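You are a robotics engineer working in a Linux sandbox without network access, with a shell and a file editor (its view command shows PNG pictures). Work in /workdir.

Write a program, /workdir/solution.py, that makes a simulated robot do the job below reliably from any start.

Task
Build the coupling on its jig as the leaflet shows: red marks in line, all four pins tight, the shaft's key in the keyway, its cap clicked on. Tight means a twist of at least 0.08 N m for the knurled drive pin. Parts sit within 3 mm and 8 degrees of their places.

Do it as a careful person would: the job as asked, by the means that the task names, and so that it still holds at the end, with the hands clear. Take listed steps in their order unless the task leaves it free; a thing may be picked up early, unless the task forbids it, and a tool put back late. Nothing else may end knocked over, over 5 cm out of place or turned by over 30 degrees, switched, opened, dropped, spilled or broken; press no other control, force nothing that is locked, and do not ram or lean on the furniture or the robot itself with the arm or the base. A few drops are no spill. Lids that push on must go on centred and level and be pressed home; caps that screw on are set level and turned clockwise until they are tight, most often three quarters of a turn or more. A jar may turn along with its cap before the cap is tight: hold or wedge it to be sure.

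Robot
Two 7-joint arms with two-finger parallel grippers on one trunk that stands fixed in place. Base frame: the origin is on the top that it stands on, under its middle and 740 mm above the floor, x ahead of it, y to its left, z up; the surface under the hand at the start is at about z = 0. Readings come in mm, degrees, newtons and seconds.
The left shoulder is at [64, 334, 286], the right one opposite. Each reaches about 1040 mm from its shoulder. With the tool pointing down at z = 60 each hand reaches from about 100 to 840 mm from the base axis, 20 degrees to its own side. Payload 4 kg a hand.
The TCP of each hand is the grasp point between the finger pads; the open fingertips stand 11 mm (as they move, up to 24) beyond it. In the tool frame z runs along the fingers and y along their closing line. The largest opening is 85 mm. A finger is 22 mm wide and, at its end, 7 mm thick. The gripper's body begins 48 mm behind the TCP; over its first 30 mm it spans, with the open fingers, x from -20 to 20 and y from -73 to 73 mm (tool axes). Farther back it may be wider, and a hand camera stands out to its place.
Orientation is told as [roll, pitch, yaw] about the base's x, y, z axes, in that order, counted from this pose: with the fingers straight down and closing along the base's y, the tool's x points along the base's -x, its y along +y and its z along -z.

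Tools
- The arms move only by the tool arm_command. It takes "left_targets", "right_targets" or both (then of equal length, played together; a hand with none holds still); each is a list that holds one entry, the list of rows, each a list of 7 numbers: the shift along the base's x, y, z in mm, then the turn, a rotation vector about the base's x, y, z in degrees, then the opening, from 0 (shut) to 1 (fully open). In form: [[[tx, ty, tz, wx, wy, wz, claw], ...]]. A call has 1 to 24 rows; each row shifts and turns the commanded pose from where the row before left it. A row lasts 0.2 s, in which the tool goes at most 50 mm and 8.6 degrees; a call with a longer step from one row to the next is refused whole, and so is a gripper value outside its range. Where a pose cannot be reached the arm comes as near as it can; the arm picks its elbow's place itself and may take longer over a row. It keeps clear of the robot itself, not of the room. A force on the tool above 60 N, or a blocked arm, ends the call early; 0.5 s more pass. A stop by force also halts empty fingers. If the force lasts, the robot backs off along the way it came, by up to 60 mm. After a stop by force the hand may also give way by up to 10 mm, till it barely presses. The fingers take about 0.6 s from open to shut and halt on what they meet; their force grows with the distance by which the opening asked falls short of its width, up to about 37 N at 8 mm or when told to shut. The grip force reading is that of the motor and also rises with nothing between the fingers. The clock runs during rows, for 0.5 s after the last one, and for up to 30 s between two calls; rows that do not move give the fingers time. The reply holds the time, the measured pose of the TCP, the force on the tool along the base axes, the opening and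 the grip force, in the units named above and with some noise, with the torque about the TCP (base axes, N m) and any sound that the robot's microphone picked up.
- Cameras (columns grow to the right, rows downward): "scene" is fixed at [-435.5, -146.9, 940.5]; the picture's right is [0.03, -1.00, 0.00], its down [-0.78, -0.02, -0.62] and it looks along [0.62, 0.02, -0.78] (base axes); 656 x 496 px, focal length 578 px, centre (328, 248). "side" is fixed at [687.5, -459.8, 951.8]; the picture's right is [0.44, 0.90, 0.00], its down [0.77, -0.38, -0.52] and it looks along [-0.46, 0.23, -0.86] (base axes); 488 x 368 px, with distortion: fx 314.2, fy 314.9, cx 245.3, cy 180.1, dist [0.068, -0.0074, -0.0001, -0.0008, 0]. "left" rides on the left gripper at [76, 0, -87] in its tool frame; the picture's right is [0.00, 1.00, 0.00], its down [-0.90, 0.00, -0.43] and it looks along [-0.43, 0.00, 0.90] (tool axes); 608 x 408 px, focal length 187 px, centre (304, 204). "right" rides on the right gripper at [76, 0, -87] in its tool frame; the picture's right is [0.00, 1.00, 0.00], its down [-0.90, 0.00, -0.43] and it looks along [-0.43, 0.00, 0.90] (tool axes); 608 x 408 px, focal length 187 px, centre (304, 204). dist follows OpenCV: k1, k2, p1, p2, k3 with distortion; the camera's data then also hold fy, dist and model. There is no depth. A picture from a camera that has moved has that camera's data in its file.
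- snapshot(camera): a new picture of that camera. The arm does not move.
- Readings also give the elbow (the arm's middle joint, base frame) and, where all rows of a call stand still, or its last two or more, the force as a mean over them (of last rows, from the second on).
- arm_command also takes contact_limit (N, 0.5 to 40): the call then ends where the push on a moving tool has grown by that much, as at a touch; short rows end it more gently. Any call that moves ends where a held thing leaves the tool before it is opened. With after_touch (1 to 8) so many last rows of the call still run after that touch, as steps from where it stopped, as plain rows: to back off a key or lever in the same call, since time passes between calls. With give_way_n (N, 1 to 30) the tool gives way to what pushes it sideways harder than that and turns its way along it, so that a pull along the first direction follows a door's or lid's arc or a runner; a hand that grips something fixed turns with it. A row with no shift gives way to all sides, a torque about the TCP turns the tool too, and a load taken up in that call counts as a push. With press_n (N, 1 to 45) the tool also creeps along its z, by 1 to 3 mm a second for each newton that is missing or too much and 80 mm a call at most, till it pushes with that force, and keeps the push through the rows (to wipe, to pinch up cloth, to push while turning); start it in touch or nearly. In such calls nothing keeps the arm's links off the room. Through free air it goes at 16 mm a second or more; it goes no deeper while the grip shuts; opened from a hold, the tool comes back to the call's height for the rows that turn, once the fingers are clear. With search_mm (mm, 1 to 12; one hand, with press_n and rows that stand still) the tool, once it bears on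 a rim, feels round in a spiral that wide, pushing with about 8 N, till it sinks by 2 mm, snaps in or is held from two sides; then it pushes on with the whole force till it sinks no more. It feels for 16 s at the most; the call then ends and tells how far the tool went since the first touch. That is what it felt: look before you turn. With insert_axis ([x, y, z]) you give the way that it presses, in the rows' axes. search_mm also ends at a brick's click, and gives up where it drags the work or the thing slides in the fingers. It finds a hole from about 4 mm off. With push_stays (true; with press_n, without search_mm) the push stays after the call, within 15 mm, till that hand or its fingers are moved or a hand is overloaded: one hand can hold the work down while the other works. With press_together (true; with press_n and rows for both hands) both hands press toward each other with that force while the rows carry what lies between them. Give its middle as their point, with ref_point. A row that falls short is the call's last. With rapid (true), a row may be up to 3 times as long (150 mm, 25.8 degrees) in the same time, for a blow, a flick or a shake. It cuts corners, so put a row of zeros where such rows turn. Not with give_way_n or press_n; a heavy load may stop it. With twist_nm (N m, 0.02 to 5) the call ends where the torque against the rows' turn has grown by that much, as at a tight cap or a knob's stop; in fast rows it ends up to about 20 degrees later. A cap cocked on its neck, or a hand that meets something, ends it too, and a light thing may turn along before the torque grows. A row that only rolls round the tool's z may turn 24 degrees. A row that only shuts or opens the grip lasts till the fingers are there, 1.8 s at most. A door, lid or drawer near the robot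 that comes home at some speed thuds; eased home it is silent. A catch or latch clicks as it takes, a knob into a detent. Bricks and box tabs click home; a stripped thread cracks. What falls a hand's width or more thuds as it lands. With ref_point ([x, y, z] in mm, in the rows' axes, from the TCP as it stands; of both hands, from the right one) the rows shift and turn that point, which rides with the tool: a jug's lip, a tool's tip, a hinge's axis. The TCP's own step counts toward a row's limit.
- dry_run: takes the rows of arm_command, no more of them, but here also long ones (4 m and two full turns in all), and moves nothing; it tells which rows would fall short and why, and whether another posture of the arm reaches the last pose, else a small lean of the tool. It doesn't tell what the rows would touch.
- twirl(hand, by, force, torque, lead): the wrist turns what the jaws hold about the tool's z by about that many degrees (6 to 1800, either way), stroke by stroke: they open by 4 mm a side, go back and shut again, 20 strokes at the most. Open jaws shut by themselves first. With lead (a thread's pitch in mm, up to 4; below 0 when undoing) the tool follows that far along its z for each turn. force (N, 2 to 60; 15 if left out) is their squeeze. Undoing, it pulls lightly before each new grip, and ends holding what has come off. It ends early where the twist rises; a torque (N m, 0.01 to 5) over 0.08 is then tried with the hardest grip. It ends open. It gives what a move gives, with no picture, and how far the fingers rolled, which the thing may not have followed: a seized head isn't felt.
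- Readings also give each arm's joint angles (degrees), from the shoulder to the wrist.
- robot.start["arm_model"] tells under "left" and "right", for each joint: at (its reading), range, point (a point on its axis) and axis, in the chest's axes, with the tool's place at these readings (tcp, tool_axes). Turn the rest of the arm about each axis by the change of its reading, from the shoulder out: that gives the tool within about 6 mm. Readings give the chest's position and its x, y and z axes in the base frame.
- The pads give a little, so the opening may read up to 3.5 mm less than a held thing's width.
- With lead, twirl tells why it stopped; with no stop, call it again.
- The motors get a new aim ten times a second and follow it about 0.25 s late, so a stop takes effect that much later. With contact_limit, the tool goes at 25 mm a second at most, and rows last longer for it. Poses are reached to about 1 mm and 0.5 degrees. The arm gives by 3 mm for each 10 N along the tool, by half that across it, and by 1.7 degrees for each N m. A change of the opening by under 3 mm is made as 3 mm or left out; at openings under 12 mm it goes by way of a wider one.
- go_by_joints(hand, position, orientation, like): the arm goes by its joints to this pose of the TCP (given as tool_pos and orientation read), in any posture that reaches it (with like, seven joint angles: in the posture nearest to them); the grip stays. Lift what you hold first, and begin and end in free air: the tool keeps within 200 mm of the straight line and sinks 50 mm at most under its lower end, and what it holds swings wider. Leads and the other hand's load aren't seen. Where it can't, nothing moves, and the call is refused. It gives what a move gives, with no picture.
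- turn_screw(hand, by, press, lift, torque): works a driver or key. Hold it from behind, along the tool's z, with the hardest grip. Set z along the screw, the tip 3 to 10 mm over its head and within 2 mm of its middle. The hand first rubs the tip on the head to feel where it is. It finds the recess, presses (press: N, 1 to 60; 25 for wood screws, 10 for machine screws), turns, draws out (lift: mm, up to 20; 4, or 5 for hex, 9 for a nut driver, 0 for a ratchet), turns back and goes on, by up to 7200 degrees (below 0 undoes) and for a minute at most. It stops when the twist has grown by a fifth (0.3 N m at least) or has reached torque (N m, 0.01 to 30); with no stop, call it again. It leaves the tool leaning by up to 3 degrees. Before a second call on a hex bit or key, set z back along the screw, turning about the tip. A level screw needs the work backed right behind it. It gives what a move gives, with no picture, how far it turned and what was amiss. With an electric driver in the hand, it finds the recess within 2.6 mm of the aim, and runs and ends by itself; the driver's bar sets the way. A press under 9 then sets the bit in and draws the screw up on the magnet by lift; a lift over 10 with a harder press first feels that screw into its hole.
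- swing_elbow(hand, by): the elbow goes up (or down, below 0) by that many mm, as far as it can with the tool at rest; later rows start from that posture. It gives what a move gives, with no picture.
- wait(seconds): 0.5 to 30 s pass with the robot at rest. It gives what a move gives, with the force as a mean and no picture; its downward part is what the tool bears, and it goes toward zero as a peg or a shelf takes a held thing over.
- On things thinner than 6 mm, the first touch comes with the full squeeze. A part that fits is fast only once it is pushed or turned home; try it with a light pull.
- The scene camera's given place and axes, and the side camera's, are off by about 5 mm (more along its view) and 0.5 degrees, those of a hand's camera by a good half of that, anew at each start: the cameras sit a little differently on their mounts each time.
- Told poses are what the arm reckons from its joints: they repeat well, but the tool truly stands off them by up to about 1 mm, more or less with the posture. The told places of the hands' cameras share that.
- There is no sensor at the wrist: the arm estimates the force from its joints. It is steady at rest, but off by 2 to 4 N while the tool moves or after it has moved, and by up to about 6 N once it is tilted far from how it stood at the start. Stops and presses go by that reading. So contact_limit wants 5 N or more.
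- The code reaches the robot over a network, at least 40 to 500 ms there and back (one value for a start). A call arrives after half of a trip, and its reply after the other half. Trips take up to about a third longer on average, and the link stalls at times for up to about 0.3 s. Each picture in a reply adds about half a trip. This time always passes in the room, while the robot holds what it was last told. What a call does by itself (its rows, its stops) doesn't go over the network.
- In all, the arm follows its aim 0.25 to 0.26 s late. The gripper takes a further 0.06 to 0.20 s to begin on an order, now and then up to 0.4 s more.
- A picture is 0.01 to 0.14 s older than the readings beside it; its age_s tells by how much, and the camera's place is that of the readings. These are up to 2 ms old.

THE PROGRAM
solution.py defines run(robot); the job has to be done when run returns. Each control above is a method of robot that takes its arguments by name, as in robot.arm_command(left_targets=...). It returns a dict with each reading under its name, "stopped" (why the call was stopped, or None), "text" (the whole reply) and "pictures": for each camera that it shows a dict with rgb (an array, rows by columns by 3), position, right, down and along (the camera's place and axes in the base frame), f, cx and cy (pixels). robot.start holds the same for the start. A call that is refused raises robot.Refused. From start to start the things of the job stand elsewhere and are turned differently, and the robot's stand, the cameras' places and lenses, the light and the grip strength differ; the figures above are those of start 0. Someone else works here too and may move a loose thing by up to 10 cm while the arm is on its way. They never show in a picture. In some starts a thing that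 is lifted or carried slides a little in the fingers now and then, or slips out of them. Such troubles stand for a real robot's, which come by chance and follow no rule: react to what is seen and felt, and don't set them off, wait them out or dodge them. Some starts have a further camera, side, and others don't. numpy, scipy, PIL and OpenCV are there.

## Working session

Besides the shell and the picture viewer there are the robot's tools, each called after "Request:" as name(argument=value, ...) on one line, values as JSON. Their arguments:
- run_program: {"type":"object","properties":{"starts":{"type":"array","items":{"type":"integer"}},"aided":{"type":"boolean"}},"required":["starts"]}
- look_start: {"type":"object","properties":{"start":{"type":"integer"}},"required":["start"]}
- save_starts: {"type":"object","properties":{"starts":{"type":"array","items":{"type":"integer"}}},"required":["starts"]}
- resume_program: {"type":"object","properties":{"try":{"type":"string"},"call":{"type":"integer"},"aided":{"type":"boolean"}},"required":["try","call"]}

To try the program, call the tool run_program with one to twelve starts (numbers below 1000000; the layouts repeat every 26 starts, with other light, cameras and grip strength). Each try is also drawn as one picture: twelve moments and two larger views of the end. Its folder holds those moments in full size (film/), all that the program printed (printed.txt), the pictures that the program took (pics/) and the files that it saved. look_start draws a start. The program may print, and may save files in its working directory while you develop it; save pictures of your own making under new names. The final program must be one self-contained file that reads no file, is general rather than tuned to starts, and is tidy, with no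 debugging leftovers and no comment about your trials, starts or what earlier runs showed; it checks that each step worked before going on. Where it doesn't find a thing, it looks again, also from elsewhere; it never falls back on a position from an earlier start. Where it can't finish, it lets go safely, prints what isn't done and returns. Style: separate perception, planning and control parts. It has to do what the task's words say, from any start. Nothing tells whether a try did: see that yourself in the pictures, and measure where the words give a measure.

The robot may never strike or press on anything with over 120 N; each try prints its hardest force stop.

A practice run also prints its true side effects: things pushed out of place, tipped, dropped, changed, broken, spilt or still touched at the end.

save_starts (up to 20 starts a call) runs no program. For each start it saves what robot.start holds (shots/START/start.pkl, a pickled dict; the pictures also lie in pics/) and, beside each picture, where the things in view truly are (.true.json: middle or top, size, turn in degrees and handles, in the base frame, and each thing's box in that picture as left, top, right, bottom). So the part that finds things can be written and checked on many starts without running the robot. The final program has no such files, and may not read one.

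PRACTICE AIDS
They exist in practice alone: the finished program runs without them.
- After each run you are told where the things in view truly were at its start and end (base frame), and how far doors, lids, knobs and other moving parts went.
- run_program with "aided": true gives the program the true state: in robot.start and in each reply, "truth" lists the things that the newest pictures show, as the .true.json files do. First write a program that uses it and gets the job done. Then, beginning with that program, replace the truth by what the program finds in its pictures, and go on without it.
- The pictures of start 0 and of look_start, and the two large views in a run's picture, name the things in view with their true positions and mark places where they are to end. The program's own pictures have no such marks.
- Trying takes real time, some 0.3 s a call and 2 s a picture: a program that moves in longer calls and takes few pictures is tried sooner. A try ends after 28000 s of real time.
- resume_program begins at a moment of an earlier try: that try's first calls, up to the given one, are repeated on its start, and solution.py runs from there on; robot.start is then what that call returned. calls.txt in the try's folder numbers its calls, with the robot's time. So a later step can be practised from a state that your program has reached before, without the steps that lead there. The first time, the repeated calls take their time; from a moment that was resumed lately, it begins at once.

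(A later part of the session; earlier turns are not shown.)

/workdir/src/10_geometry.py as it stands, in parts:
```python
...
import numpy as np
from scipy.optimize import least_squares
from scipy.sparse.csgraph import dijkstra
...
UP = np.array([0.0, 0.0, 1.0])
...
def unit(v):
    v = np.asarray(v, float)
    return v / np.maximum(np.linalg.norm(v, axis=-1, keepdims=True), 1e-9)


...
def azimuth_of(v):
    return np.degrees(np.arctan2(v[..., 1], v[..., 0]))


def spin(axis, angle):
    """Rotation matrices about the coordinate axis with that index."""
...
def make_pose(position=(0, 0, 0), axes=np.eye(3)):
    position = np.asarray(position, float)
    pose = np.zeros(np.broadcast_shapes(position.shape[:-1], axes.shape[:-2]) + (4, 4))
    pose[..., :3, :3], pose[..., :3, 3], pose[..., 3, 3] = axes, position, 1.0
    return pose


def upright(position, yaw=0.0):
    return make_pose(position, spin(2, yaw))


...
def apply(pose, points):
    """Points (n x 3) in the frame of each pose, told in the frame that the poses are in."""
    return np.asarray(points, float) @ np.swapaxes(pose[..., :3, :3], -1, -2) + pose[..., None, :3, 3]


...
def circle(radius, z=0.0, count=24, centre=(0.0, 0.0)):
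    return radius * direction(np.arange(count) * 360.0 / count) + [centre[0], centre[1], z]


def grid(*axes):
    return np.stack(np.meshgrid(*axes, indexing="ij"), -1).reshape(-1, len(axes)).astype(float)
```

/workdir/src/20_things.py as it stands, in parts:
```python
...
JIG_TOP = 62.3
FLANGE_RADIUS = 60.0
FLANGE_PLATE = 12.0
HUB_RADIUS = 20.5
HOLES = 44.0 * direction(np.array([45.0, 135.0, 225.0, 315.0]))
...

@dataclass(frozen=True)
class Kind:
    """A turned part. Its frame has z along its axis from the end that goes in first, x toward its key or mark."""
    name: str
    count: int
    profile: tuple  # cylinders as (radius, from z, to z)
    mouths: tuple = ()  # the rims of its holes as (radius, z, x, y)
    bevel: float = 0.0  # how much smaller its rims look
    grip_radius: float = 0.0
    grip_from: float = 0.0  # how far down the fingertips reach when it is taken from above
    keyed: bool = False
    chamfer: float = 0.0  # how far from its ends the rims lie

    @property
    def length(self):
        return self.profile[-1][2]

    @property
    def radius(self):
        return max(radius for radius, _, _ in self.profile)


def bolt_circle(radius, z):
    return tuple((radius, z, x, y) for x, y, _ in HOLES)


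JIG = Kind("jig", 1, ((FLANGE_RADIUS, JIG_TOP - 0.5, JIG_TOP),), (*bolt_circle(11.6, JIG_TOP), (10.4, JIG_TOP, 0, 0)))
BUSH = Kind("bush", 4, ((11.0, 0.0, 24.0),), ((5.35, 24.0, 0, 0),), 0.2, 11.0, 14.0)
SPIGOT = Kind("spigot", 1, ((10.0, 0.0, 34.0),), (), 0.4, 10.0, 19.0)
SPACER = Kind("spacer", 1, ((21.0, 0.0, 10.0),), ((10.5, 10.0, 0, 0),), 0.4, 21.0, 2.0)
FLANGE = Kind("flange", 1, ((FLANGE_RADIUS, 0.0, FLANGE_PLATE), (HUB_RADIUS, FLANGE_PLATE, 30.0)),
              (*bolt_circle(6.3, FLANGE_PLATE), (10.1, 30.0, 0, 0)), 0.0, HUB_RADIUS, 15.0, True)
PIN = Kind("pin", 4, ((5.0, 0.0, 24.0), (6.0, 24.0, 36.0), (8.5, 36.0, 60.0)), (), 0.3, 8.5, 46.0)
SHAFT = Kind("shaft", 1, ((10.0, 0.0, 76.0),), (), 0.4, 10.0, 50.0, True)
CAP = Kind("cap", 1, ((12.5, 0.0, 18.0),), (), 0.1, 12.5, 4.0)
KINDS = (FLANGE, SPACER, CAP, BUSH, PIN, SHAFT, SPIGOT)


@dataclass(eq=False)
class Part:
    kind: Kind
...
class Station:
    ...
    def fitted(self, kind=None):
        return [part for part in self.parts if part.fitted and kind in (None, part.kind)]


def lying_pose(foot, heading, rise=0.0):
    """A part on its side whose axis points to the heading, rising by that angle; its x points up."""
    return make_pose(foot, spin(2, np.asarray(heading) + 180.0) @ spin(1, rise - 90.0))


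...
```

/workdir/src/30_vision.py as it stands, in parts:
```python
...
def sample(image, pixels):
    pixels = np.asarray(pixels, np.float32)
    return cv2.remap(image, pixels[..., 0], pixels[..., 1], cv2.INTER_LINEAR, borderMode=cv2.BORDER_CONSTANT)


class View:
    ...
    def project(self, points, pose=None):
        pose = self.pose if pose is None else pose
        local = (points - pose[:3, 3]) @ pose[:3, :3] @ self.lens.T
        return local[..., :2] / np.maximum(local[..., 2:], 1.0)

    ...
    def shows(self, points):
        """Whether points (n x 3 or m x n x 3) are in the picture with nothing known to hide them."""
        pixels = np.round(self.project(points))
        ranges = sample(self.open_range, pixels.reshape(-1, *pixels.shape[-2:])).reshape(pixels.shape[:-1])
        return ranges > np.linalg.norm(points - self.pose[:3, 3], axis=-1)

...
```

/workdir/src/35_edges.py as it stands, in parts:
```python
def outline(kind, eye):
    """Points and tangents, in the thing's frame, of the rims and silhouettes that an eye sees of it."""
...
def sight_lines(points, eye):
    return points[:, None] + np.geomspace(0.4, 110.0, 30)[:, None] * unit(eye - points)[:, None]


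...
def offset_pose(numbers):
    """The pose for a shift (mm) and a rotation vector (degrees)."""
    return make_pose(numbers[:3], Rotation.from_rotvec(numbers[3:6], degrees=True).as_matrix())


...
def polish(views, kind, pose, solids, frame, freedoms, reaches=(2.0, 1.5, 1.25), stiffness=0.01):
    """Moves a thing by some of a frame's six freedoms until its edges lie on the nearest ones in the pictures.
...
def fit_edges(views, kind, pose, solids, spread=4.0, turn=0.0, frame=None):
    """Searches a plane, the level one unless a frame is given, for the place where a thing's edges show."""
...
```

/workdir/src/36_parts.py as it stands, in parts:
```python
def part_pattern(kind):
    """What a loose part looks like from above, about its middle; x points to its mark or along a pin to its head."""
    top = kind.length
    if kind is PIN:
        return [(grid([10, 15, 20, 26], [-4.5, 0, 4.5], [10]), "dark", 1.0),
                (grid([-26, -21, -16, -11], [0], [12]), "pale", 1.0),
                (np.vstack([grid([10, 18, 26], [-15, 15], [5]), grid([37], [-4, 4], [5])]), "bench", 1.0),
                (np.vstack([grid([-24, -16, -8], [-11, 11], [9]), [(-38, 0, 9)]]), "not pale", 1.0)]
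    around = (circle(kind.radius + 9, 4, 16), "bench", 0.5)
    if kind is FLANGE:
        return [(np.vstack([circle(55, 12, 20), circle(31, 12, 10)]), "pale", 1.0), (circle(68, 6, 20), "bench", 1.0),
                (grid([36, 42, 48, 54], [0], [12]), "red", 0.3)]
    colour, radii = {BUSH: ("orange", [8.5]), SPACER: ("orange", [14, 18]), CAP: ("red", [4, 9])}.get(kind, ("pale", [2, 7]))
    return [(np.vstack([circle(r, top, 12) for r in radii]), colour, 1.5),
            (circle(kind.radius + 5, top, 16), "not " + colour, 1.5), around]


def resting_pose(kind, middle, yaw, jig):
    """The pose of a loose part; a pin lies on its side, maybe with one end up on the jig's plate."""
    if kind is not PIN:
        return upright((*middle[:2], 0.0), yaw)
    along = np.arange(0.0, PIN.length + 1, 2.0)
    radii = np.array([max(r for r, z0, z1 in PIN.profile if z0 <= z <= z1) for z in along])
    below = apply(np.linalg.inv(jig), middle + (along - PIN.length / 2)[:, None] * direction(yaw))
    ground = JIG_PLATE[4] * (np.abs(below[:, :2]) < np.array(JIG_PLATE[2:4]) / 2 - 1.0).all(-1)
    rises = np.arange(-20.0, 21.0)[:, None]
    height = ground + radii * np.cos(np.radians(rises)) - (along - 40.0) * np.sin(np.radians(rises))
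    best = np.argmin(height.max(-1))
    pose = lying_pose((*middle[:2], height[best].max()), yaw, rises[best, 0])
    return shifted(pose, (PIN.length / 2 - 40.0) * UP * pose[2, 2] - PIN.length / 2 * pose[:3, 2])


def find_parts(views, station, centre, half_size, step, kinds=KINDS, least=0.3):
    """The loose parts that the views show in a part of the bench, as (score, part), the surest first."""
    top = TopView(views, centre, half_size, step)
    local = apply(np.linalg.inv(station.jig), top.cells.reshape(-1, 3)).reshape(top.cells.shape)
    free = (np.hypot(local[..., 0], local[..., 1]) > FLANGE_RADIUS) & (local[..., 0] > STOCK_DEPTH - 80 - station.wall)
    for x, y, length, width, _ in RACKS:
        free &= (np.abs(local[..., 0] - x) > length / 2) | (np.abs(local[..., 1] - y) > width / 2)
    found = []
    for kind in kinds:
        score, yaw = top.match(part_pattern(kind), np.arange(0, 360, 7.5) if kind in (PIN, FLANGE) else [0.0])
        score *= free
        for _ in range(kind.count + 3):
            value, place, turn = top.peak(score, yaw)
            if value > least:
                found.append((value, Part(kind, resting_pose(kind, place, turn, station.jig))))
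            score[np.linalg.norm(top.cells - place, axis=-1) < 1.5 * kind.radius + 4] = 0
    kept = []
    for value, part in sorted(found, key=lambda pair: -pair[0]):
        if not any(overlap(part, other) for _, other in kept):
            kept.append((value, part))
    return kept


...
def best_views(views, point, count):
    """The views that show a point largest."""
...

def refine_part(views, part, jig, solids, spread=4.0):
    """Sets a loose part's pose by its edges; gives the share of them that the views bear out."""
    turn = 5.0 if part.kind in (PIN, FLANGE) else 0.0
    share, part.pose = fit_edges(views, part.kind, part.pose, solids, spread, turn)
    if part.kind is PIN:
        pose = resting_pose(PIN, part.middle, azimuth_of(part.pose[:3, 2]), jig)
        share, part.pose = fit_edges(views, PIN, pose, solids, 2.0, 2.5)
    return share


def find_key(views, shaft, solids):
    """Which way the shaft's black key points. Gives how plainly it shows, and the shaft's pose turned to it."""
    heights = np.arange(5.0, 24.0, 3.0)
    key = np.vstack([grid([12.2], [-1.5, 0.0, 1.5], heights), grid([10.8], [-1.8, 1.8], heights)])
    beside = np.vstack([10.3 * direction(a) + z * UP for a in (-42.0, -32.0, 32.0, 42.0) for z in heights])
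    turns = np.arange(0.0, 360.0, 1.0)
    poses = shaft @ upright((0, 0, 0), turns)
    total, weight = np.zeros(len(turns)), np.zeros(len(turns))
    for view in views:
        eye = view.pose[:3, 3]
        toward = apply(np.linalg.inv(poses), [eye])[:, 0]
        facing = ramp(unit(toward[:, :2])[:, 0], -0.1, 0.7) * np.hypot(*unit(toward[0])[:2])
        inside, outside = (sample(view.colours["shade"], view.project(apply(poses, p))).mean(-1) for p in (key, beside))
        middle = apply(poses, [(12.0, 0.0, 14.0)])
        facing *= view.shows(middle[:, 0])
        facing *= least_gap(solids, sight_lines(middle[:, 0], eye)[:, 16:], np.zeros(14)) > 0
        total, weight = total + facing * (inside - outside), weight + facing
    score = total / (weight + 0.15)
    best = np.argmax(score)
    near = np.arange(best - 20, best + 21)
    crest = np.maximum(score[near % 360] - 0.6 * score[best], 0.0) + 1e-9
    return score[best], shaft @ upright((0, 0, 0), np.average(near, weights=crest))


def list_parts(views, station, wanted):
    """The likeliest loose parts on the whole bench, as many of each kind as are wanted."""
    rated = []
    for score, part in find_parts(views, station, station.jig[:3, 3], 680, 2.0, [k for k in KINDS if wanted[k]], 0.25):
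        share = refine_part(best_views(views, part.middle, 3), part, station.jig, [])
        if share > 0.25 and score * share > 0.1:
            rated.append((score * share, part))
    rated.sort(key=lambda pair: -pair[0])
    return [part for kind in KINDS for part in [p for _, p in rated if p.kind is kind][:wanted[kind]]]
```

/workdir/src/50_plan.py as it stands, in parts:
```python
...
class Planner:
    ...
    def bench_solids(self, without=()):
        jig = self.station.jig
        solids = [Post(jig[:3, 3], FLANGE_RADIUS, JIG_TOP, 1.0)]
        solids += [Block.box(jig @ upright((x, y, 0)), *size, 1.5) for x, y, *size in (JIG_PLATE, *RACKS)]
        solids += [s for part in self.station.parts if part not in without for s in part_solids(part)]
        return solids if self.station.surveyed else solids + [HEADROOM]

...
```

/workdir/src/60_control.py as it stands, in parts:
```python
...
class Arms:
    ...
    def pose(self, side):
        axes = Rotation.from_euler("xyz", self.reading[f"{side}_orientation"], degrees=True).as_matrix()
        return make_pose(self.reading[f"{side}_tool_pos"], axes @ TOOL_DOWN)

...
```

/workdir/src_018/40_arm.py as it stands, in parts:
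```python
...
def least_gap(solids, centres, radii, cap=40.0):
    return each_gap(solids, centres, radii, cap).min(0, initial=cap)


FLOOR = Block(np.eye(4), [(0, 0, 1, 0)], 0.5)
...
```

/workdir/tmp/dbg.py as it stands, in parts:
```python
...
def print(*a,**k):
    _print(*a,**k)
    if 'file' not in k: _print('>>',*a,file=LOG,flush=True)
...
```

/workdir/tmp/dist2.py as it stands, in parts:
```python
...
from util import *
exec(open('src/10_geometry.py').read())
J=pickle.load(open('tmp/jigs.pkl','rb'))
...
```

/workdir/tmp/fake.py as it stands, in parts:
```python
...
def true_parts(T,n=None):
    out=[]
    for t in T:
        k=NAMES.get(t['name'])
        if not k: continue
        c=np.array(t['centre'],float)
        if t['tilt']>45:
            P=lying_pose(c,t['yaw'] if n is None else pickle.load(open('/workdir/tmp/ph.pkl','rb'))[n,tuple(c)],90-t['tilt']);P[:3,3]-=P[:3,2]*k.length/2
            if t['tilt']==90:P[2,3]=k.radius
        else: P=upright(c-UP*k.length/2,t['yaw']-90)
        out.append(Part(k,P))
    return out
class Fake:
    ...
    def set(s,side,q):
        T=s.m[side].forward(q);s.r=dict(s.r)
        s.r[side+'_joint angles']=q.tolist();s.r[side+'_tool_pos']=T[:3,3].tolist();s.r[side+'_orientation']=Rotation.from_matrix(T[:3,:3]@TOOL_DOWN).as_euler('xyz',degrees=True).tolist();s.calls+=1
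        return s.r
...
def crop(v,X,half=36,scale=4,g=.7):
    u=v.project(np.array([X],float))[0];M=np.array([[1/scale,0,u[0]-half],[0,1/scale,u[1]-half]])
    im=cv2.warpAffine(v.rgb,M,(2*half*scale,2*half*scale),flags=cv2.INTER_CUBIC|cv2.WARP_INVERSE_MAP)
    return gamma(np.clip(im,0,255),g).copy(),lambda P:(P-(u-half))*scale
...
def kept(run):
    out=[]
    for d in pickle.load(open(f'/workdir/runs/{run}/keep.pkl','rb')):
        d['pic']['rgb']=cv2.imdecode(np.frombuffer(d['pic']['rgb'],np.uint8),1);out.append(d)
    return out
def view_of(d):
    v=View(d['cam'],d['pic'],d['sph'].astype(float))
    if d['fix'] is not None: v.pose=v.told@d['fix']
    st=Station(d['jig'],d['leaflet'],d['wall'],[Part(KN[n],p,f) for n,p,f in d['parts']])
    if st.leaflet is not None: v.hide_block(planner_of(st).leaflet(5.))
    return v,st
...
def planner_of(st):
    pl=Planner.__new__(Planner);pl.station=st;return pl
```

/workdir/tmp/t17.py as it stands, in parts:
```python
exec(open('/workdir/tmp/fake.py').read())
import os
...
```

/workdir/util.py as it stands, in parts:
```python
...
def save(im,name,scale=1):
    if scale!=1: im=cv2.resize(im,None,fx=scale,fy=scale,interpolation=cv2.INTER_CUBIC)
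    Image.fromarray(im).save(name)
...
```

```bash
cd /workdir && python3 - <<'E'
s=open('src/20_things.py').read()
old=s[s.index("@dataclass(frozen=True)\nclass Kind"):s.index("@dataclass\nclass Station")]
new='''@dataclass(frozen=True)
class Kind:
    """A turned part. Its frame has z along its axis from the end that goes in first, x toward its key or mark."""
    name: str
    count: int
    profile: tuple  # cylinders as (radius, from z, to z)
    colours: tuple  # one for each cylinder
    mouths: tuple = ()  # the rims of its holes as (radius, z, x, y)
    bevel: float = 0.0  # how much smaller its rims look
    chamfer: float = 0.0  # how far from its ends they lie
    grip_depth: float = 0.0  # how far the fingertips reach over it when it is taken from above
    keyed: bool = False
    reversible: bool = False

    @property
    def length(self):
        return self.profile[-1][2]

    @property
    def radius(self):
        return max(radius for radius, _, _ in self.profile)

    def radius_at(self, z):
        return max(radius for radius, z0, z1 in self.profile if z0 <= np.clip(z, 0.0, self.length) <= z1)


def bolt_circle(radius, z):
    return tuple((radius, z, x, y) for x, y, _ in HOLES)


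JIG = Kind("jig", 1, ((FLANGE_RADIUS, JIG_TOP - 0.5, JIG_TOP),), ("pale",), (*bolt_circle(11.6, JIG_TOP), (10.4, JIG_TOP, 0, 0)))
BUSH = Kind("bush", 4, ((11.0, 0.0, 24.0),), ("orange",), ((5.35, 0.0, 0, 0), (5.35, 24.0, 0, 0)),
            bevel=0.2, chamfer=0.6, grip_depth=10.0, reversible=True)
SPIGOT = Kind("spigot", 1, ((10.0, 0.0, 34.0),), ("pale",), bevel=0.2, chamfer=0.8, grip_depth=15.0, reversible=True)
SPACER = Kind("spacer", 1, ((21.0, 0.0, 10.0),), ("orange",), ((10.5, 0.0, 0, 0), (10.5, 10.0, 0, 0)),
              bevel=0.4, grip_depth=8.0, reversible=True)
FLANGE = Kind("flange", 1, ((FLANGE_RADIUS, 0.0, FLANGE_PLATE), (HUB_RADIUS, FLANGE_PLATE, 30.0)), ("pale", "pale"),
              (*bolt_circle(6.3, FLANGE_PLATE), (10.1, 30.0, 0, 0)), grip_depth=15.0, keyed=True)
PIN = Kind("pin", 4, ((5.0, 0.0, 24.0), (6.0, 24.0, 36.0), (8.5, 36.0, 60.0)), ("pale", "pale", "dark"),
           bevel=0.3, grip_depth=14.0)
SHAFT = Kind("shaft", 1, ((10.0, 0.0, 76.0),), ("pale",), bevel=0.2, chamfer=0.8, grip_depth=26.0, keyed=True)
CAP = Kind("cap", 1, ((12.5, 0.0, 18.0),), ("red",), ((10.0, 0.0, 0, 0),), chamfer=1.2, grip_depth=14.0)
KINDS = (FLANGE, SPACER, CAP, BUSH, PIN, SHAFT, SPIGOT)


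@dataclass(eq=False)
class Part:
    kind: Kind
    pose: np.ndarray
    fitted: bool = False

    @property
    def middle(self):
        return self.point(self.kind.length / 2)

    @property
    def tilt(self):
        return np.degrees(np.arccos(np.clip(self.pose[2, 2], -1.0, 1.0)))

    @property
    def lying(self):
        return 40.0 < self.tilt < 140.0

    def point(self, along):
        return self.pose[:3, 3] + along * self.pose[:3, 2]

    def reversed(self):
        """The same body with its ends changed round."""
        return Part(self.kind, self.pose @ make_pose(self.kind.length * UP, spin(0, 180.0)))


'''
s=s.replace(old,new)
s=s.replace('''def lying_pose(foot, heading, rise=0.0):
    """A part on its side whose axis points to the heading, rising by that angle; its x points up."""
    return make_pose(foot, spin(2, np.asarray(heading) + 180.0) @ spin(1, rise - 90.0))
''','''def lying_pose(kind, middle, heading, rise=0.0):
    """A part on its side whose axis points to the heading, rising by that angle; its x points up."""
    axes = spin(2, np.asarray(heading) + 180.0) @ spin(1, rise - 90.0)
    return make_pose(middle - kind.length / 2 * axes[..., 2], axes)
''')
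open('src/20_things.py','w').write(s)

s=open('src/36_parts.py').read()
old=s[s.index("    along = np.arange(0.0, PIN.length + 1, 2.0)"):s.index("def find_parts")]
s=s.replace(old,"    return lying_pose(PIN, (*middle[:2], PIN.radius), yaw)\n\n\n")
s=s.replace('''def resting_pose(kind, middle, yaw, jig):
    """The pose of a loose part; a pin lies on its side, maybe with one end up on the jig's plate."""
    if kind is not PIN:
        return upright((*middle[:2], 0.0), yaw)
    return lying_pose(PIN, (*middle[:2], PIN.radius), yaw)
''','''def resting_pose(kind, middle, yaw):
    """The usual pose of a loose part on the bench: a pin lies, the others stand."""
    return lying_pose(PIN, (*middle[:2], PIN.radius), yaw) if kind is PIN else upright((*middle[:2], 0.0), yaw)
''').replace("resting_pose(kind, place, turn, station.jig)","resting_pose(kind, place, turn)")
s=s.replace('''    colour, radii = {BUSH: ("orange", [8.5]), SPACER: ("orange", [14, 18]), CAP: ("red", [4, 9])}.get(kind, ("pale", [2, 7]))
''','''    colour, radii = kind.colours[0], {BUSH: [8.5], SPACER: [14, 18], CAP: [4, 9]}.get(kind, [2, 7])
''')
old=s[s.index("def refine_part"):s.index("def find_key")]
s=s.replace(old,'''def refine_part(views, part, solids):
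    """Sets a loose part's place and turn on the level by its edges; gives the share of them that the views bear out."""
    turn = 5.0 if part.kind is FLANGE or part.lying else 0.0
    share, part.pose = fit_edges(views, part.kind, part.pose, solids, 4.0, turn)
    return share


''').replace("part, station.jig, [])","part, [])")
open('src/36_parts.py','w').write(s)
s=open('src/10_geometry.py').read().replace("from scipy.optimize","from scipy.ndimage import map_coordinates\nfrom scipy.optimize");open('src/10_geometry.py','w').write(s)
s=open('tmp/fake.py').read()
s=s.replace("P=lying_pose(c,t['yaw']","P=lying_pose(k,c,t['yaw']").replace(";P[:3,3]-=P[:3,2]*k.length/2","")
open('tmp/fake.py','w').write(s)
E
cat > src/37_strays.py <<'E'


class ColourVolume:
    """For each point of a box, how well all the views that see it agree on a colour there."""

    STEP = 2.0

    def __init__(self, views, colours, solids, centre, half_size):
        self.half_counts = np.ceil(np.asarray(half_size) / (3 * self.STEP)).astype(int) * 3 + 1
        self.corner, shape = centre - self.STEP * self.half_counts, tuple(2 * self.half_counts + 1)
        points = self.corner + self.STEP * np.indices(shape).reshape(3, shape[0], -1).transpose(1, 2, 0)
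        coarse = points.reshape(*shape, 3)[1::3, 1::3, 1::3]
        doubt, seen = dict.fromkeys(colours, 0.0), 0.0
        for view in views:
            lines = sight_lines(coarse.reshape(-1, 3), view.pose[:3, 3])[:, 14::2]
            free = np.reshape(least_gap(solids, lines, np.zeros(lines.shape[1]), 1.0) > 0, coarse.shape[:3])
            free = np.kron(free, np.ones((3, 3, 3))).reshape(points.shape[:2]) * view.shows(points)
            pixels, seen = view.project(points), seen + free
            for colour in doubt:
                doubt[colour] = doubt[colour] + free * (1.0 - sample(view.colours[colour], pixels)) ** 2
        self.values = {colour: np.float32(np.exp(-2.0 * d) * (1.0 - 0.6 ** (seen + 1))).reshape(shape) for colour, d in doubt.items()}

    def at(self, colour, points):
        return map_coordinates(self.values[colour], np.moveaxis(points - self.corner, -1, 0) / self.STEP, order=1)

    def best_shift(self, probes, reach):
        """Where, within reach of the box's middle, weighted points fit best: as (score, place)."""
        low = self.half_counts - np.int32(np.asarray(reach) / self.STEP)
        size = 2 * (self.half_counts - low) + 1
        total = np.zeros(size, np.float32)
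        for colour, points, weight in probes:
            for i, j, k in low + np.round(points / self.STEP).astype(int):
                total += weight * self.values[colour][i:i + size[0], j:j + size[1], k:k + size[2]]
        return total.max(), self.corner + self.STEP * (low + np.unravel_index(total.argmax(), size))


def colour_probes(kind):
    """Points about a part's middle as (colour, points, weight): those in it count for, those round it against."""
    probes = []
    for (radius, z0, z1), colour in zip(kind.profile, kind.colours):
        heights = np.linspace(z0 + 1.5, z1 - 1.5, int((z1 - z0) / 12) + 2)
        count = 8 if radius < 15.0 else 14
        inside = np.vstack([circle(max(radius - 2.0, 0.6 * radius), z, count) for z in heights])
        outside = np.vstack([circle(radius + 3.5, z, count) for z in heights]
                            + [circle(0.7 * radius, z, count) for z in (z0 - 3.5, z1 + 3.5) if not 0 < z < kind.length])
        share = (z1 - z0) / kind.length
        probes += [(colour, points - kind.length / 2 * UP, sign * share / len(points)) for points, sign in ((inside, 1), (outside, -1))]
    return probes


def fit_stray(views, kind, place, reach, solids):
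    """A part that may lie any way within reach (x, y, z) of a place. Gives how sure that is, and the part."""
    probes, random = colour_probes(kind), np.random.default_rng(0)
    volume = ColourVolume(views, set(kind.colours), solids, place, np.add(reach, np.hypot(kind.radius, kind.length / 2) + 6.0))
    guesses = []
    for rise in range(90, -1 if kind.reversible else -91, -15):
        for heading in np.linspace(0, 360, max(1, round(24 * np.cos(np.radians(rise)))), endpoint=False):
            axes = lying_pose(kind, place, heading, rise)[:3, :3]
            score, middle = volume.best_shift([(c, points @ axes.T, w) for c, points, w in probes], reach)
            guesses.append((score, make_pose(middle, axes)))
    distinct = []
    for _, frame in sorted(guesses, key=lambda guess: -guess[0]):
        if all(frame[:3, 2] @ f[:3, 2] < 0.9 or np.linalg.norm(frame[:3, 3] - f[:3, 3]) > 10.0 for f in distinct):
            distinct.append(frame)

    def colour_score(frames):
        return sum(w * volume.at(c, apply(frames, points)).sum(-1) for c, points, w in probes)

    rated = []
    for frame in distinct[:8]:
        for size in (1.0, 0.6, 0.3):
            frames = frame @ offset_pose(size * random.normal(0, 1, (300, 6)) * [1.5, 1.5, 1.5, 5.0, 5.0, 0.0])
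            frame = frames[np.argmax(colour_score(frames))]
        part = Part(kind, frame @ upright(-kind.length / 2 * UP))
        for guess in [part] if kind.reversible or len(kind.profile) > 1 else [part, part.reversed()]:
            share = polish_stray(views, guess, solids)
            rated.append((share * np.sqrt(max(colour_score(guess.pose @ upright(kind.length / 2 * UP)), 0.01)), guess))
    sureness, part = max(rated, key=lambda pair: pair[0])
    return sureness, part.reversed() if kind.reversible and part.tilt > 90.0 else part


def polish_stray(views, part, solids):
    """Sets a part's whole pose by its edges; gives the share of them that the views bear out."""
    kind = part.kind
    if kind is FLANGE:
        turns = part.pose @ upright((0, 0, 0), np.arange(0.0, 360.0, 3.0))
        marks = apply(turns, grid([36, 42, 48, 54], [0], [FLANGE_PLATE]))
        part.pose = turns[np.argmax(sum(sample(view.colours["red"], view.project(marks)).sum(-1) for view in views))]
    frame = part.pose @ upright(kind.length / 2 * UP)
    share, part.pose = polish(views, kind, part.pose, solids, frame, list(range(6 if kind is FLANGE else 5)), (2.5, 2.0, 1.25))
    return share
E
python3 - <<'E'
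s=open('/workdir/src/35_edges.py').read()
s=s.replace("make_pose(numbers[:3], Rotation.from_rotvec(numbers[3:6], degrees=True).as_matrix())","make_pose(numbers[..., :3], Rotation.from_rotvec(numbers[..., 3:6], degrees=True).as_matrix())")
open('/workdir/src/35_edges.py','w').write(s)
E
cat > tmp/stray.py <<'E'
exec(open('/workdir/tmp/fake.py').read())
def overlay(views,part,count=6,half=30,scale=3):
    ims=[]
    for v in views[:count]:
        px=v.lens[0,0]/np.linalg.norm(part.middle-v.pose[:3,3]);h=int(px*(np.hypot(part.kind.radius,part.kind.length/2)+8));sc=max(1,round(90/h))
        im,f=crop(v,part.middle,h,sc,.8);pts,_=outline(part.kind,apply(np.linalg.inv(part.pose),[v.pose[:3,3]])[0])
        for u in f(v.project(apply(part.pose,pts))): cv2.circle(im,tuple(np.round(u).astype(int)),1 if sc>2 else 0,(0,255,0),-1)
        ims.append(cv2.resize(im,(170,170),interpolation=cv2.INTER_AREA))
    while len(ims)<count: ims.append(ims[0]*0)
    return np.hstack(ims)
E
cat > tmp/t20.py <<'E'
exec(open('/workdir/tmp/stray.py').read())
rows=[]
for run,X,n0,n1,kind,reach in (('018_start4',(124,-275,9),485,999,SHAFT,(50,50,25)),('018_start10',(264,-193,70),110,999,BUSH,(20,20,25)),('018_start9',(424,-294,15),0,90,PIN,(40,40,25)),('018_start9',(313,-398,12),0,70,BUSH,(20,20,25))):
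    V=[]
    for d in kept(run):
        if n0<=d['n']<=n1: v,st=view_of(d);V.append(v)
    V=best_views(V,np.array(X,float),12);W=[]
    for v in V:
        if all(unit(v.pose[:3,3]-X)@unit(w.pose[:3,3]-X)<.97 for w in W): W.append(v)
    st.parts=st.fitted();st.surveyed=True;sol=planner_of(st).bench_solids()+[FLOOR];t=time.time()
    s,p=fit_stray(W[:5],kind,np.add(X,[5.,-6,8]),reach,sol)
    print(run,len(W),'%.1fs'%(time.time()-t),round(s,2),p.middle,round(p.tilt),round(azimuth_of(p.pose[:3,2])));rows.append(overlay(W,p,5))
save(np.vstack(rows),'tmp/a.png')
E
python3 tmp/t20.py
```

```text
018_start4 7 6.1s 0.37 [ 124.68 -273.07   10.42] 90 144
018_start10 5 0.7s 0.5 [ 264.65 -193.7    70.27] 61 -38
018_start9 6 2.2s 0.23 [ 423.42 -293.25   11.15] 103 -23
018_start9 4 0.7s 0.4 [ 311.59 -397.18   10.54] 1 -52
```

View /workdir/tmp/a.png

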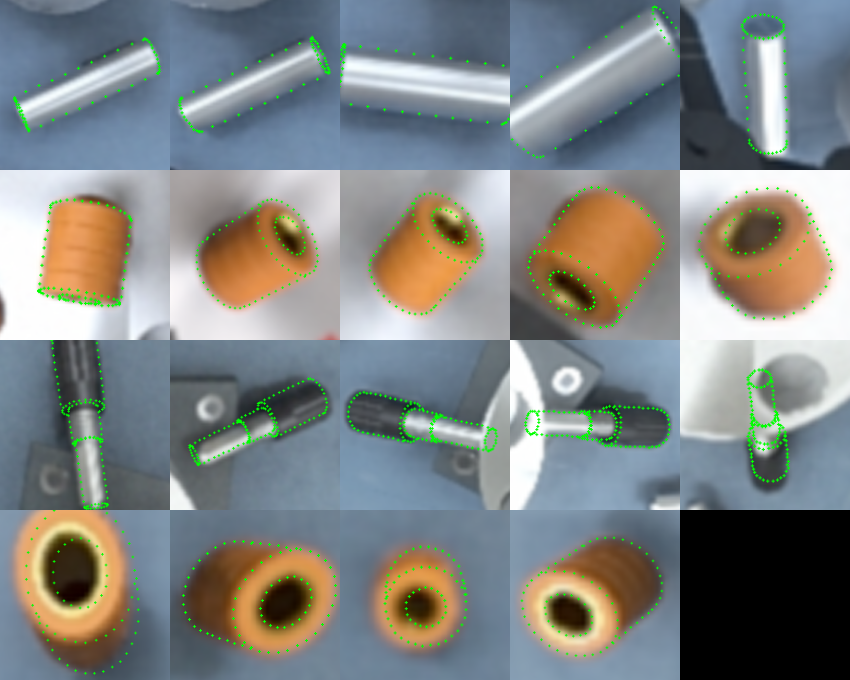

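```bash
cd /workdir && ls -la . src tmp && wc -l src/* && cat src/10_geometry.py src/20_things.py
```

```text
.:
total 140
drwxr-xr-x  9 agent agent  4096 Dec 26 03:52 .
drwxr-xr-x 22 root  root   4096 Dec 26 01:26 ..
-rwxr-xr-x  1 agent agent    97 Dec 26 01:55 build.sh
drwxr-xr-x  2 agent agent  4096 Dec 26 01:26 pics
-rwxr-xr-x  1 agent agent   279 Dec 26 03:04 res.sh
drwxr-xr-x 35 agent agent  4096 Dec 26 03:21 runs
drwxr-xr-x 27 agent agent  4096 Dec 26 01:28 shots
-rw-r--r--  1 agent agent 91013 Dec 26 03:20 solution.py
drwxr-xr-x  2 agent agent  4096 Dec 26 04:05 src
drwxr-xr-x  2 agent agent  4096 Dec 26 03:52 src_018
drwxr-xr-x  3 agent agent  4096 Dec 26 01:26 start0
drwxr-xr-x  2 agent agent  4096 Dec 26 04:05 tmp
-rw-r--r--  1 agent agent  1894 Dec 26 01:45 util.py

src:
total 128
drwxr-xr-x 2 agent agent  4096 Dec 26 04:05 .
drwxr-xr-x 9 agent agent  4096 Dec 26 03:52 ..
-rw-r--r-- 1 agent agent  2764 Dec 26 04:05 10_geometry.py
-rw-r--r-- 1 agent agent  5178 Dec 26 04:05 20_things.py
-rw-r--r-- 1 agent agent 10932 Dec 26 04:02 30_vision.py
-rw-r--r-- 1 agent agent  7021 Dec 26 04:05 35_edges.py
-rw-r--r-- 1 agent agent  5460 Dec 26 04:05 36_parts.py
-rw-r--r-- 1 agent agent  5416 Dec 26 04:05 37_strays.py
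-rw-r--r-- 1 agent agent  9689 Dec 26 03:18 40_arm.py
-rw-r--r-- 1 agent agent 11255 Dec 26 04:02 50_plan.py
-rw-r--r-- 1 agent agent  7077 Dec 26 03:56 52_path.py
-rw-r--r-- 1 agent agent  9266 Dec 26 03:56 55_grasp.py
-rw-r--r-- 1 agent agent  5336 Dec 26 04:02 60_control.py
-rw-r--r-- 1 agent agent  6669 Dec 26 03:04 70_look.py
-rw-r--r-- 1 agent agent 10842 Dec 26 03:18 80_job.py

tmp:
total 13332
drwxr-xr-x 2 agent agent    4096 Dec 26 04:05 .
drwxr-xr-x 9 agent agent    4096 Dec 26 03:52 ..
-rw-r--r-- 1 agent agent  503443 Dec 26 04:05 a.png
-rw-r--r-- 1 agent agent  519970 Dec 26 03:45 b.png
-rw-r--r-- 1 agent agent    3180 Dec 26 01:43 ba.py
-rw-r--r-- 1 agent agent     758 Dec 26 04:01 c.pkl
-rw-r--r-- 1 agent agent     240 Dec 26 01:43 cal0.npy
-rw-r--r-- 1 agent agent    1220 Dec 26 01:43 col.py
-rw-r--r-- 1 agent agent    2312 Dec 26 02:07 collect.py
-rw-r--r-- 1 agent agent     670 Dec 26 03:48 crops.py
-rw-r--r-- 1 agent agent    4397 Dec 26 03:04 dbg.py
-rw-r--r-- 1 agent agent    1251 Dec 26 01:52 dist.py
-rw-r--r-- 1 agent agent     667 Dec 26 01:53 dist2.py
-rw-r--r-- 1 agent agent    3268 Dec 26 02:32 exp1.py
-rw-r--r-- 1 agent agent    1197 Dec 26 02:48 exp2.py
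-rw-r--r-- 1 agent agent    3329 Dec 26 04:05 fake.py
-rw-r--r-- 1 agent agent     457 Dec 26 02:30 fix0.pkl
-rw-r--r-- 1 agent agent     457 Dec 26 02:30 fix14.pkl
-rw-r--r-- 1 agent agent     457 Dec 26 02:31 fix17.pkl
-rw-r--r-- 1 agent agent     457 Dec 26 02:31 fix22.pkl
-rw-r--r-- 1 agent agent     457 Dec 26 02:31 fix24.pkl
-rw-r--r-- 1 agent agent     457 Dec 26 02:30 fix3.pkl
-rw-r--r-- 1 agent agent     457 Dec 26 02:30 fix6.pkl
-rw-r--r-- 1 agent agent     457 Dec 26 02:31 fix9.pkl
-rw-r--r-- 1 agent agent    1064 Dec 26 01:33 fk.py
-rw-r--r-- 1 agent agent     762 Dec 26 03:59 hand.py
-rw-r--r-- 1 agent agent    8528 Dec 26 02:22 jigs.pkl
-rw-r--r-- 1 agent agent    1157 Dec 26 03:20 leaf.py
-rw-r--r-- 1 agent agent     228 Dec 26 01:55 lib.py
-rw-r--r-- 1 agent agent 2946591 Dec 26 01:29 m0.png
-rw-r--r-- 1 agent agent 3022546 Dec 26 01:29 m1.png
-rw-r--r-- 1 agent agent 2887702 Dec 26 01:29 m2.png
-rw-r--r-- 1 agent agent 2977746 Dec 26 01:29 m3.png
-rw-r--r-- 1 agent agent  531647 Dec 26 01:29 m4.png
-rw-r--r-- 1 agent agent    2359 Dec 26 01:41 mini.py
-rw-r--r-- 1 agent agent    3431 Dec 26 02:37 mkres.py
-rw-r--r-- 1 agent agent     969 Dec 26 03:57 o1.txt
-rw-r--r-- 1 agent agent     885 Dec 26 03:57 o2.txt
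-rw-r--r-- 1 agent agent    7302 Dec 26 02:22 ph.pkl
-rw-r--r-- 1 agent agent    9050 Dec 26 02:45 res.py
-rw-r--r-- 1 agent agent     550 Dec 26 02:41 sheet.py
-rw-r--r-- 1 agent agent     652 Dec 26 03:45 show.py
-rw-r--r-- 1 agent agent     668 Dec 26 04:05 stray.py
-rw-r--r-- 1 agent agent    1840 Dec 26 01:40 t1.py
-rw-r--r-- 1 agent agent    1238 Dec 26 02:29 t10.py
-rw-r--r-- 1 agent agent    2174 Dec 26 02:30 t11.py
-rw-r--r-- 1 agent agent    1002 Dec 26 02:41 t12.py
-rw-r--r-- 1 agent agent    1177 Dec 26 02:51 t13.py
-rw-r--r-- 1 agent agent     984 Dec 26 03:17 t14.py
-rw-r--r-- 1 agent agent    1511 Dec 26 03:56 t15.py
-rw-r--r-- 1 agent agent     438 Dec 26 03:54 t16.py
-rw-r--r-- 1 agent agent    1687 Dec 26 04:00 t17.py
-rw-r--r-- 1 agent agent     646 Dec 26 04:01 t18.py
-rw-r--r-- 1 agent agent     715 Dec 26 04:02 t19.py
-rw-r--r-- 1 agent agent    1395 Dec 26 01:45 t2.py
-rw-r--r-- 1 agent agent     858 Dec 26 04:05 t20.py
-rw-r--r-- 1 agent agent     618 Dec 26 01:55 t3.py
-rw-r--r-- 1 agent agent     648 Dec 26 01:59 t4.py
-rw-r--r-- 1 agent agent     753 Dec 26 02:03 t5.py
-rw-r--r-- 1 agent agent     879 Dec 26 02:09 t6.py
-rw-r--r-- 1 agent agent    1530 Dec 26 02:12 t7.py
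-rw-r--r-- 1 agent agent    1270 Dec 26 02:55 t8.py
-rw-r--r-- 1 agent agent    1008 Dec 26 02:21 t9.py
   92 src/10_geometry.py
  128 src/20_things.py
  207 src/30_vision.py
  142 src/35_edges.py
  101 src/36_parts.py
   91 src/37_strays.py
  188 src/40_arm.py
  199 src/50_plan.py
  129 src/52_path.py
  173 src/55_grasp.py
  116 src/60_control.py
  126 src/70_look.py
  237 src/80_job.py
 1929 total
from dataclasses import dataclass, field

import cv2
import numpy as np
from scipy.ndimage import map_coordinates
from scipy.optimize import least_squares
from scipy.sparse.csgraph import dijkstra
from scipy.spatial.transform import Rotation

# ======================================================================================
# Geometry helpers (mm and degrees; a pose is a 4 x 4 matrix)
# ======================================================================================

UP = np.array([0.0, 0.0, 1.0])
TOOL_DOWN = np.diag([-1.0, 1.0, -1.0])
SIDES = ("left", "right")


def other_side(side):
    return SIDES[side == SIDES[0]]


def unit(v):
    v = np.asarray(v, float)
    return v / np.maximum(np.linalg.norm(v, axis=-1, keepdims=True), 1e-9)


def wrap(angle):
    return (angle + 180.0) % 360.0 - 180.0


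def direction(azimuth):
    a = np.radians(azimuth)
    return np.stack([np.cos(a), np.sin(a), np.zeros_like(a)], -1)


def azimuth_of(v):
    return np.degrees(np.arctan2(v[..., 1], v[..., 0]))


def spin(axis, angle):
    """Rotation matrices about the coordinate axis with that index."""
    a = np.radians(np.asarray(angle, float))
    i, j = (axis + 1) % 3, (axis + 2) % 3
    m = np.zeros(a.shape + (3, 3))
    m[..., axis, axis] = 1.0
    m[..., i, i] = m[..., j, j] = np.cos(a)
    m[..., j, i] = np.sin(a)
    m[..., i, j] = -np.sin(a)
    return m


def make_pose(position=(0, 0, 0), axes=np.eye(3)):
    position = np.asarray(position, float)
    pose = np.zeros(np.broadcast_shapes(position.shape[:-1], axes.shape[:-2]) + (4, 4))
    pose[..., :3, :3], pose[..., :3, 3], pose[..., 3, 3] = axes, position, 1.0
    return pose


def upright(position, yaw=0.0):
    return make_pose(position, spin(2, yaw))


def tool_pose(position, heading, lean=0.0):
    """Jaws level, the hand camera toward the heading, the fingers leaning that way too."""
    return make_pose(position, spin(2, np.asarray(heading) + 180.0) @ spin(1, lean) @ TOOL_DOWN)


def shifted(pose, shift):
    return make_pose(pose[..., :3, 3] + shift, pose[..., :3, :3])


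def backed_off(pose, distance):
    return shifted(pose, -distance * pose[..., :3, 2])


def apply(pose, points):
    """Points (n x 3) in the frame of each pose, told in the frame that the poses are in."""
    return np.asarray(points, float) @ np.swapaxes(pose[..., :3, :3], -1, -2) + pose[..., None, :3, 3]


def turn_between(start, end):
    return Rotation.from_matrix(end[:3, :3] @ start[:3, :3].T).as_rotvec(degrees=True)


def circle(radius, z=0.0, count=24, centre=(0.0, 0.0)):
    return radius * direction(np.arange(count) * 360.0 / count) + [centre[0], centre[1], z]


def grid(*axes):
    return np.stack(np.meshgrid(*axes, indexing="ij"), -1).reshape(-1, len(axes)).astype(float)


# ======================================================================================
# The work station and the parts
# ======================================================================================

# The jig's frame: origin on the bench under the fixed flange, x toward its red mark.
JIG_TOP = 62.3
FLANGE_RADIUS = 60.0
FLANGE_PLATE = 12.0
HUB_RADIUS = 20.5
HOLES = 44.0 * direction(np.array([45.0, 135.0, 225.0, 315.0]))
JIG_PLATE = (0.0, 0.0, 124.0, 156.0, 10.0)  # middle x and y, then the size along x, y and z
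RACKS = ((55.0, 210.0, 36.0, 176.0, 26.0), (55.0, -200.0, 46.0, 120.0, 14.0))
LEAFLET = (420.0, 193.0, 265.0)  # its frame has x toward the reader

STOCK_DEPTH, STOCK_HEIGHT = 240.0, 135.0  # the strip along the back wall, where boxes stand


@dataclass(frozen=True)
class Kind:
    """A turned part. Its frame has z along its axis from the end that goes in first, x toward its key or mark."""
    name: str
    count: int
    profile: tuple  # cylinders as (radius, from z, to z)
    colours: tuple  # one for each cylinder
    mouths: tuple = ()  # the rims of its holes as (radius, z, x, y)
    bevel: float = 0.0  # how much smaller its rims look
    chamfer: float = 0.0  # how far from its ends they lie
    grip_depth: float = 0.0  # how far the fingertips reach over it when it is taken from above
    keyed: bool = False
    reversible: bool = False

    @property
    def length(self):
        return self.profile[-1][2]

    @property
    def radius(self):
        return max(radius for radius, _, _ in self.profile)

    def radius_at(self, z):
        return max(radius for radius, z0, z1 in self.profile if z0 <= np.clip(z, 0.0, self.length) <= z1)


def bolt_circle(radius, z):
    return tuple((radius, z, x, y) for x, y, _ in HOLES)


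JIG = Kind("jig", 1, ((FLANGE_RADIUS, JIG_TOP - 0.5, JIG_TOP),), ("pale",), (*bolt_circle(11.6, JIG_TOP), (10.4, JIG_TOP, 0, 0)))
BUSH = Kind("bush", 4, ((11.0, 0.0, 24.0),), ("orange",), ((5.35, 0.0, 0, 0), (5.35, 24.0, 0, 0)),
            bevel=0.2, chamfer=0.6, grip_depth=10.0, reversible=True)
SPIGOT = Kind("spigot", 1, ((10.0, 0.0, 34.0),), ("pale",), bevel=0.2, chamfer=0.8, grip_depth=15.0, reversible=True)
SPACER = Kind("spacer", 1, ((21.0, 0.0, 10.0),), ("orange",), ((10.5, 0.0, 0, 0), (10.5, 10.0, 0, 0)),
              bevel=0.4, grip_depth=8.0, reversible=True)
FLANGE = Kind("flange", 1, ((FLANGE_RADIUS, 0.0, FLANGE_PLATE), (HUB_RADIUS, FLANGE_PLATE, 30.0)), ("pale", "pale"),
              (*bolt_circle(6.3, FLANGE_PLATE), (10.1, 30.0, 0, 0)), grip_depth=15.0, keyed=True)
PIN = Kind("pin", 4, ((5.0, 0.0, 24.0), (6.0, 24.0, 36.0), (8.5, 36.0, 60.0)), ("pale", "pale", "dark"),
           bevel=0.3, grip_depth=14.0)
SHAFT = Kind("shaft", 1, ((10.0, 0.0, 76.0),), ("pale",), bevel=0.2, chamfer=0.8, grip_depth=26.0, keyed=True)
CAP = Kind("cap", 1, ((12.5, 0.0, 18.0),), ("red",), ((10.0, 0.0, 0, 0),), chamfer=1.2, grip_depth=14.0)
KINDS = (FLANGE, SPACER, CAP, BUSH, PIN, SHAFT, SPIGOT)


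@dataclass(eq=False)
class Part:
    kind: Kind
    pose: np.ndarray
    fitted: bool = False

    @property
    def middle(self):
        return self.point(self.kind.length / 2)

    @property
    def tilt(self):
        return np.degrees(np.arccos(np.clip(self.pose[2, 2], -1.0, 1.0)))

    @property
    def lying(self):
        return 40.0 < self.tilt < 140.0

    def point(self, along):
        return self.pose[:3, 3] + along * self.pose[:3, 2]

    def reversed(self):
        """The same body with its ends changed round."""
        return Part(self.kind, self.pose @ make_pose(self.kind.length * UP, spin(0, 180.0)))


@dataclass
class Station:
    """What is known of the bench."""
    jig: np.ndarray = None
    leaflet: np.ndarray = None
    wall: float = None
    parts: list = field(default_factory=list)
    surveyed: bool = False  # whether the loose parts are where they are listed

    def loose(self, kind=None):
        return [part for part in self.parts if not part.fitted and kind in (None, part.kind)]

    def fitted(self, kind=None):
        return [part for part in self.parts if part.fitted and kind in (None, part.kind)]


def lying_pose(kind, middle, heading, rise=0.0):
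    """A part on its side whose axis points to the heading, rising by that angle; its x points up."""
    axes = spin(2, np.asarray(heading) + 180.0) @ spin(1, rise - 90.0)
    return make_pose(middle - kind.length / 2 * axes[..., 2], axes)


@dataclass(frozen=True)
class Seat:
    """Where a part is to go."""
    pose: np.ndarray
    entry: float = 0.0  # how far above that pose it meets the mouth of its hole
    short: float = 0.0  # how far above that pose the hand lets go of it
    on_bench: bool = False


# For each kind: the height of its foot over the fixed flange's top, then the seat's entry and short.
SEATS = {BUSH: (-16.0, 16.0, 4.0), SPIGOT: (-16.0, 16.0, 0.0), SPACER: (0.0, 18.0, 0.0), FLANGE: (10.0, 8.0, 0.0),
         PIN: (-12.3, 34.3, 5.0), SHAFT: (18.0, 22.0, 0.0), CAP: (78.7, 15.3, 1.2)}


def seat_on(jig, kind, place=(0.0, 0.0, 0.0)):
    height, entry, short = SEATS[kind]
    return Seat(jig @ upright(place + (JIG_TOP + height) * UP), entry, short)
```

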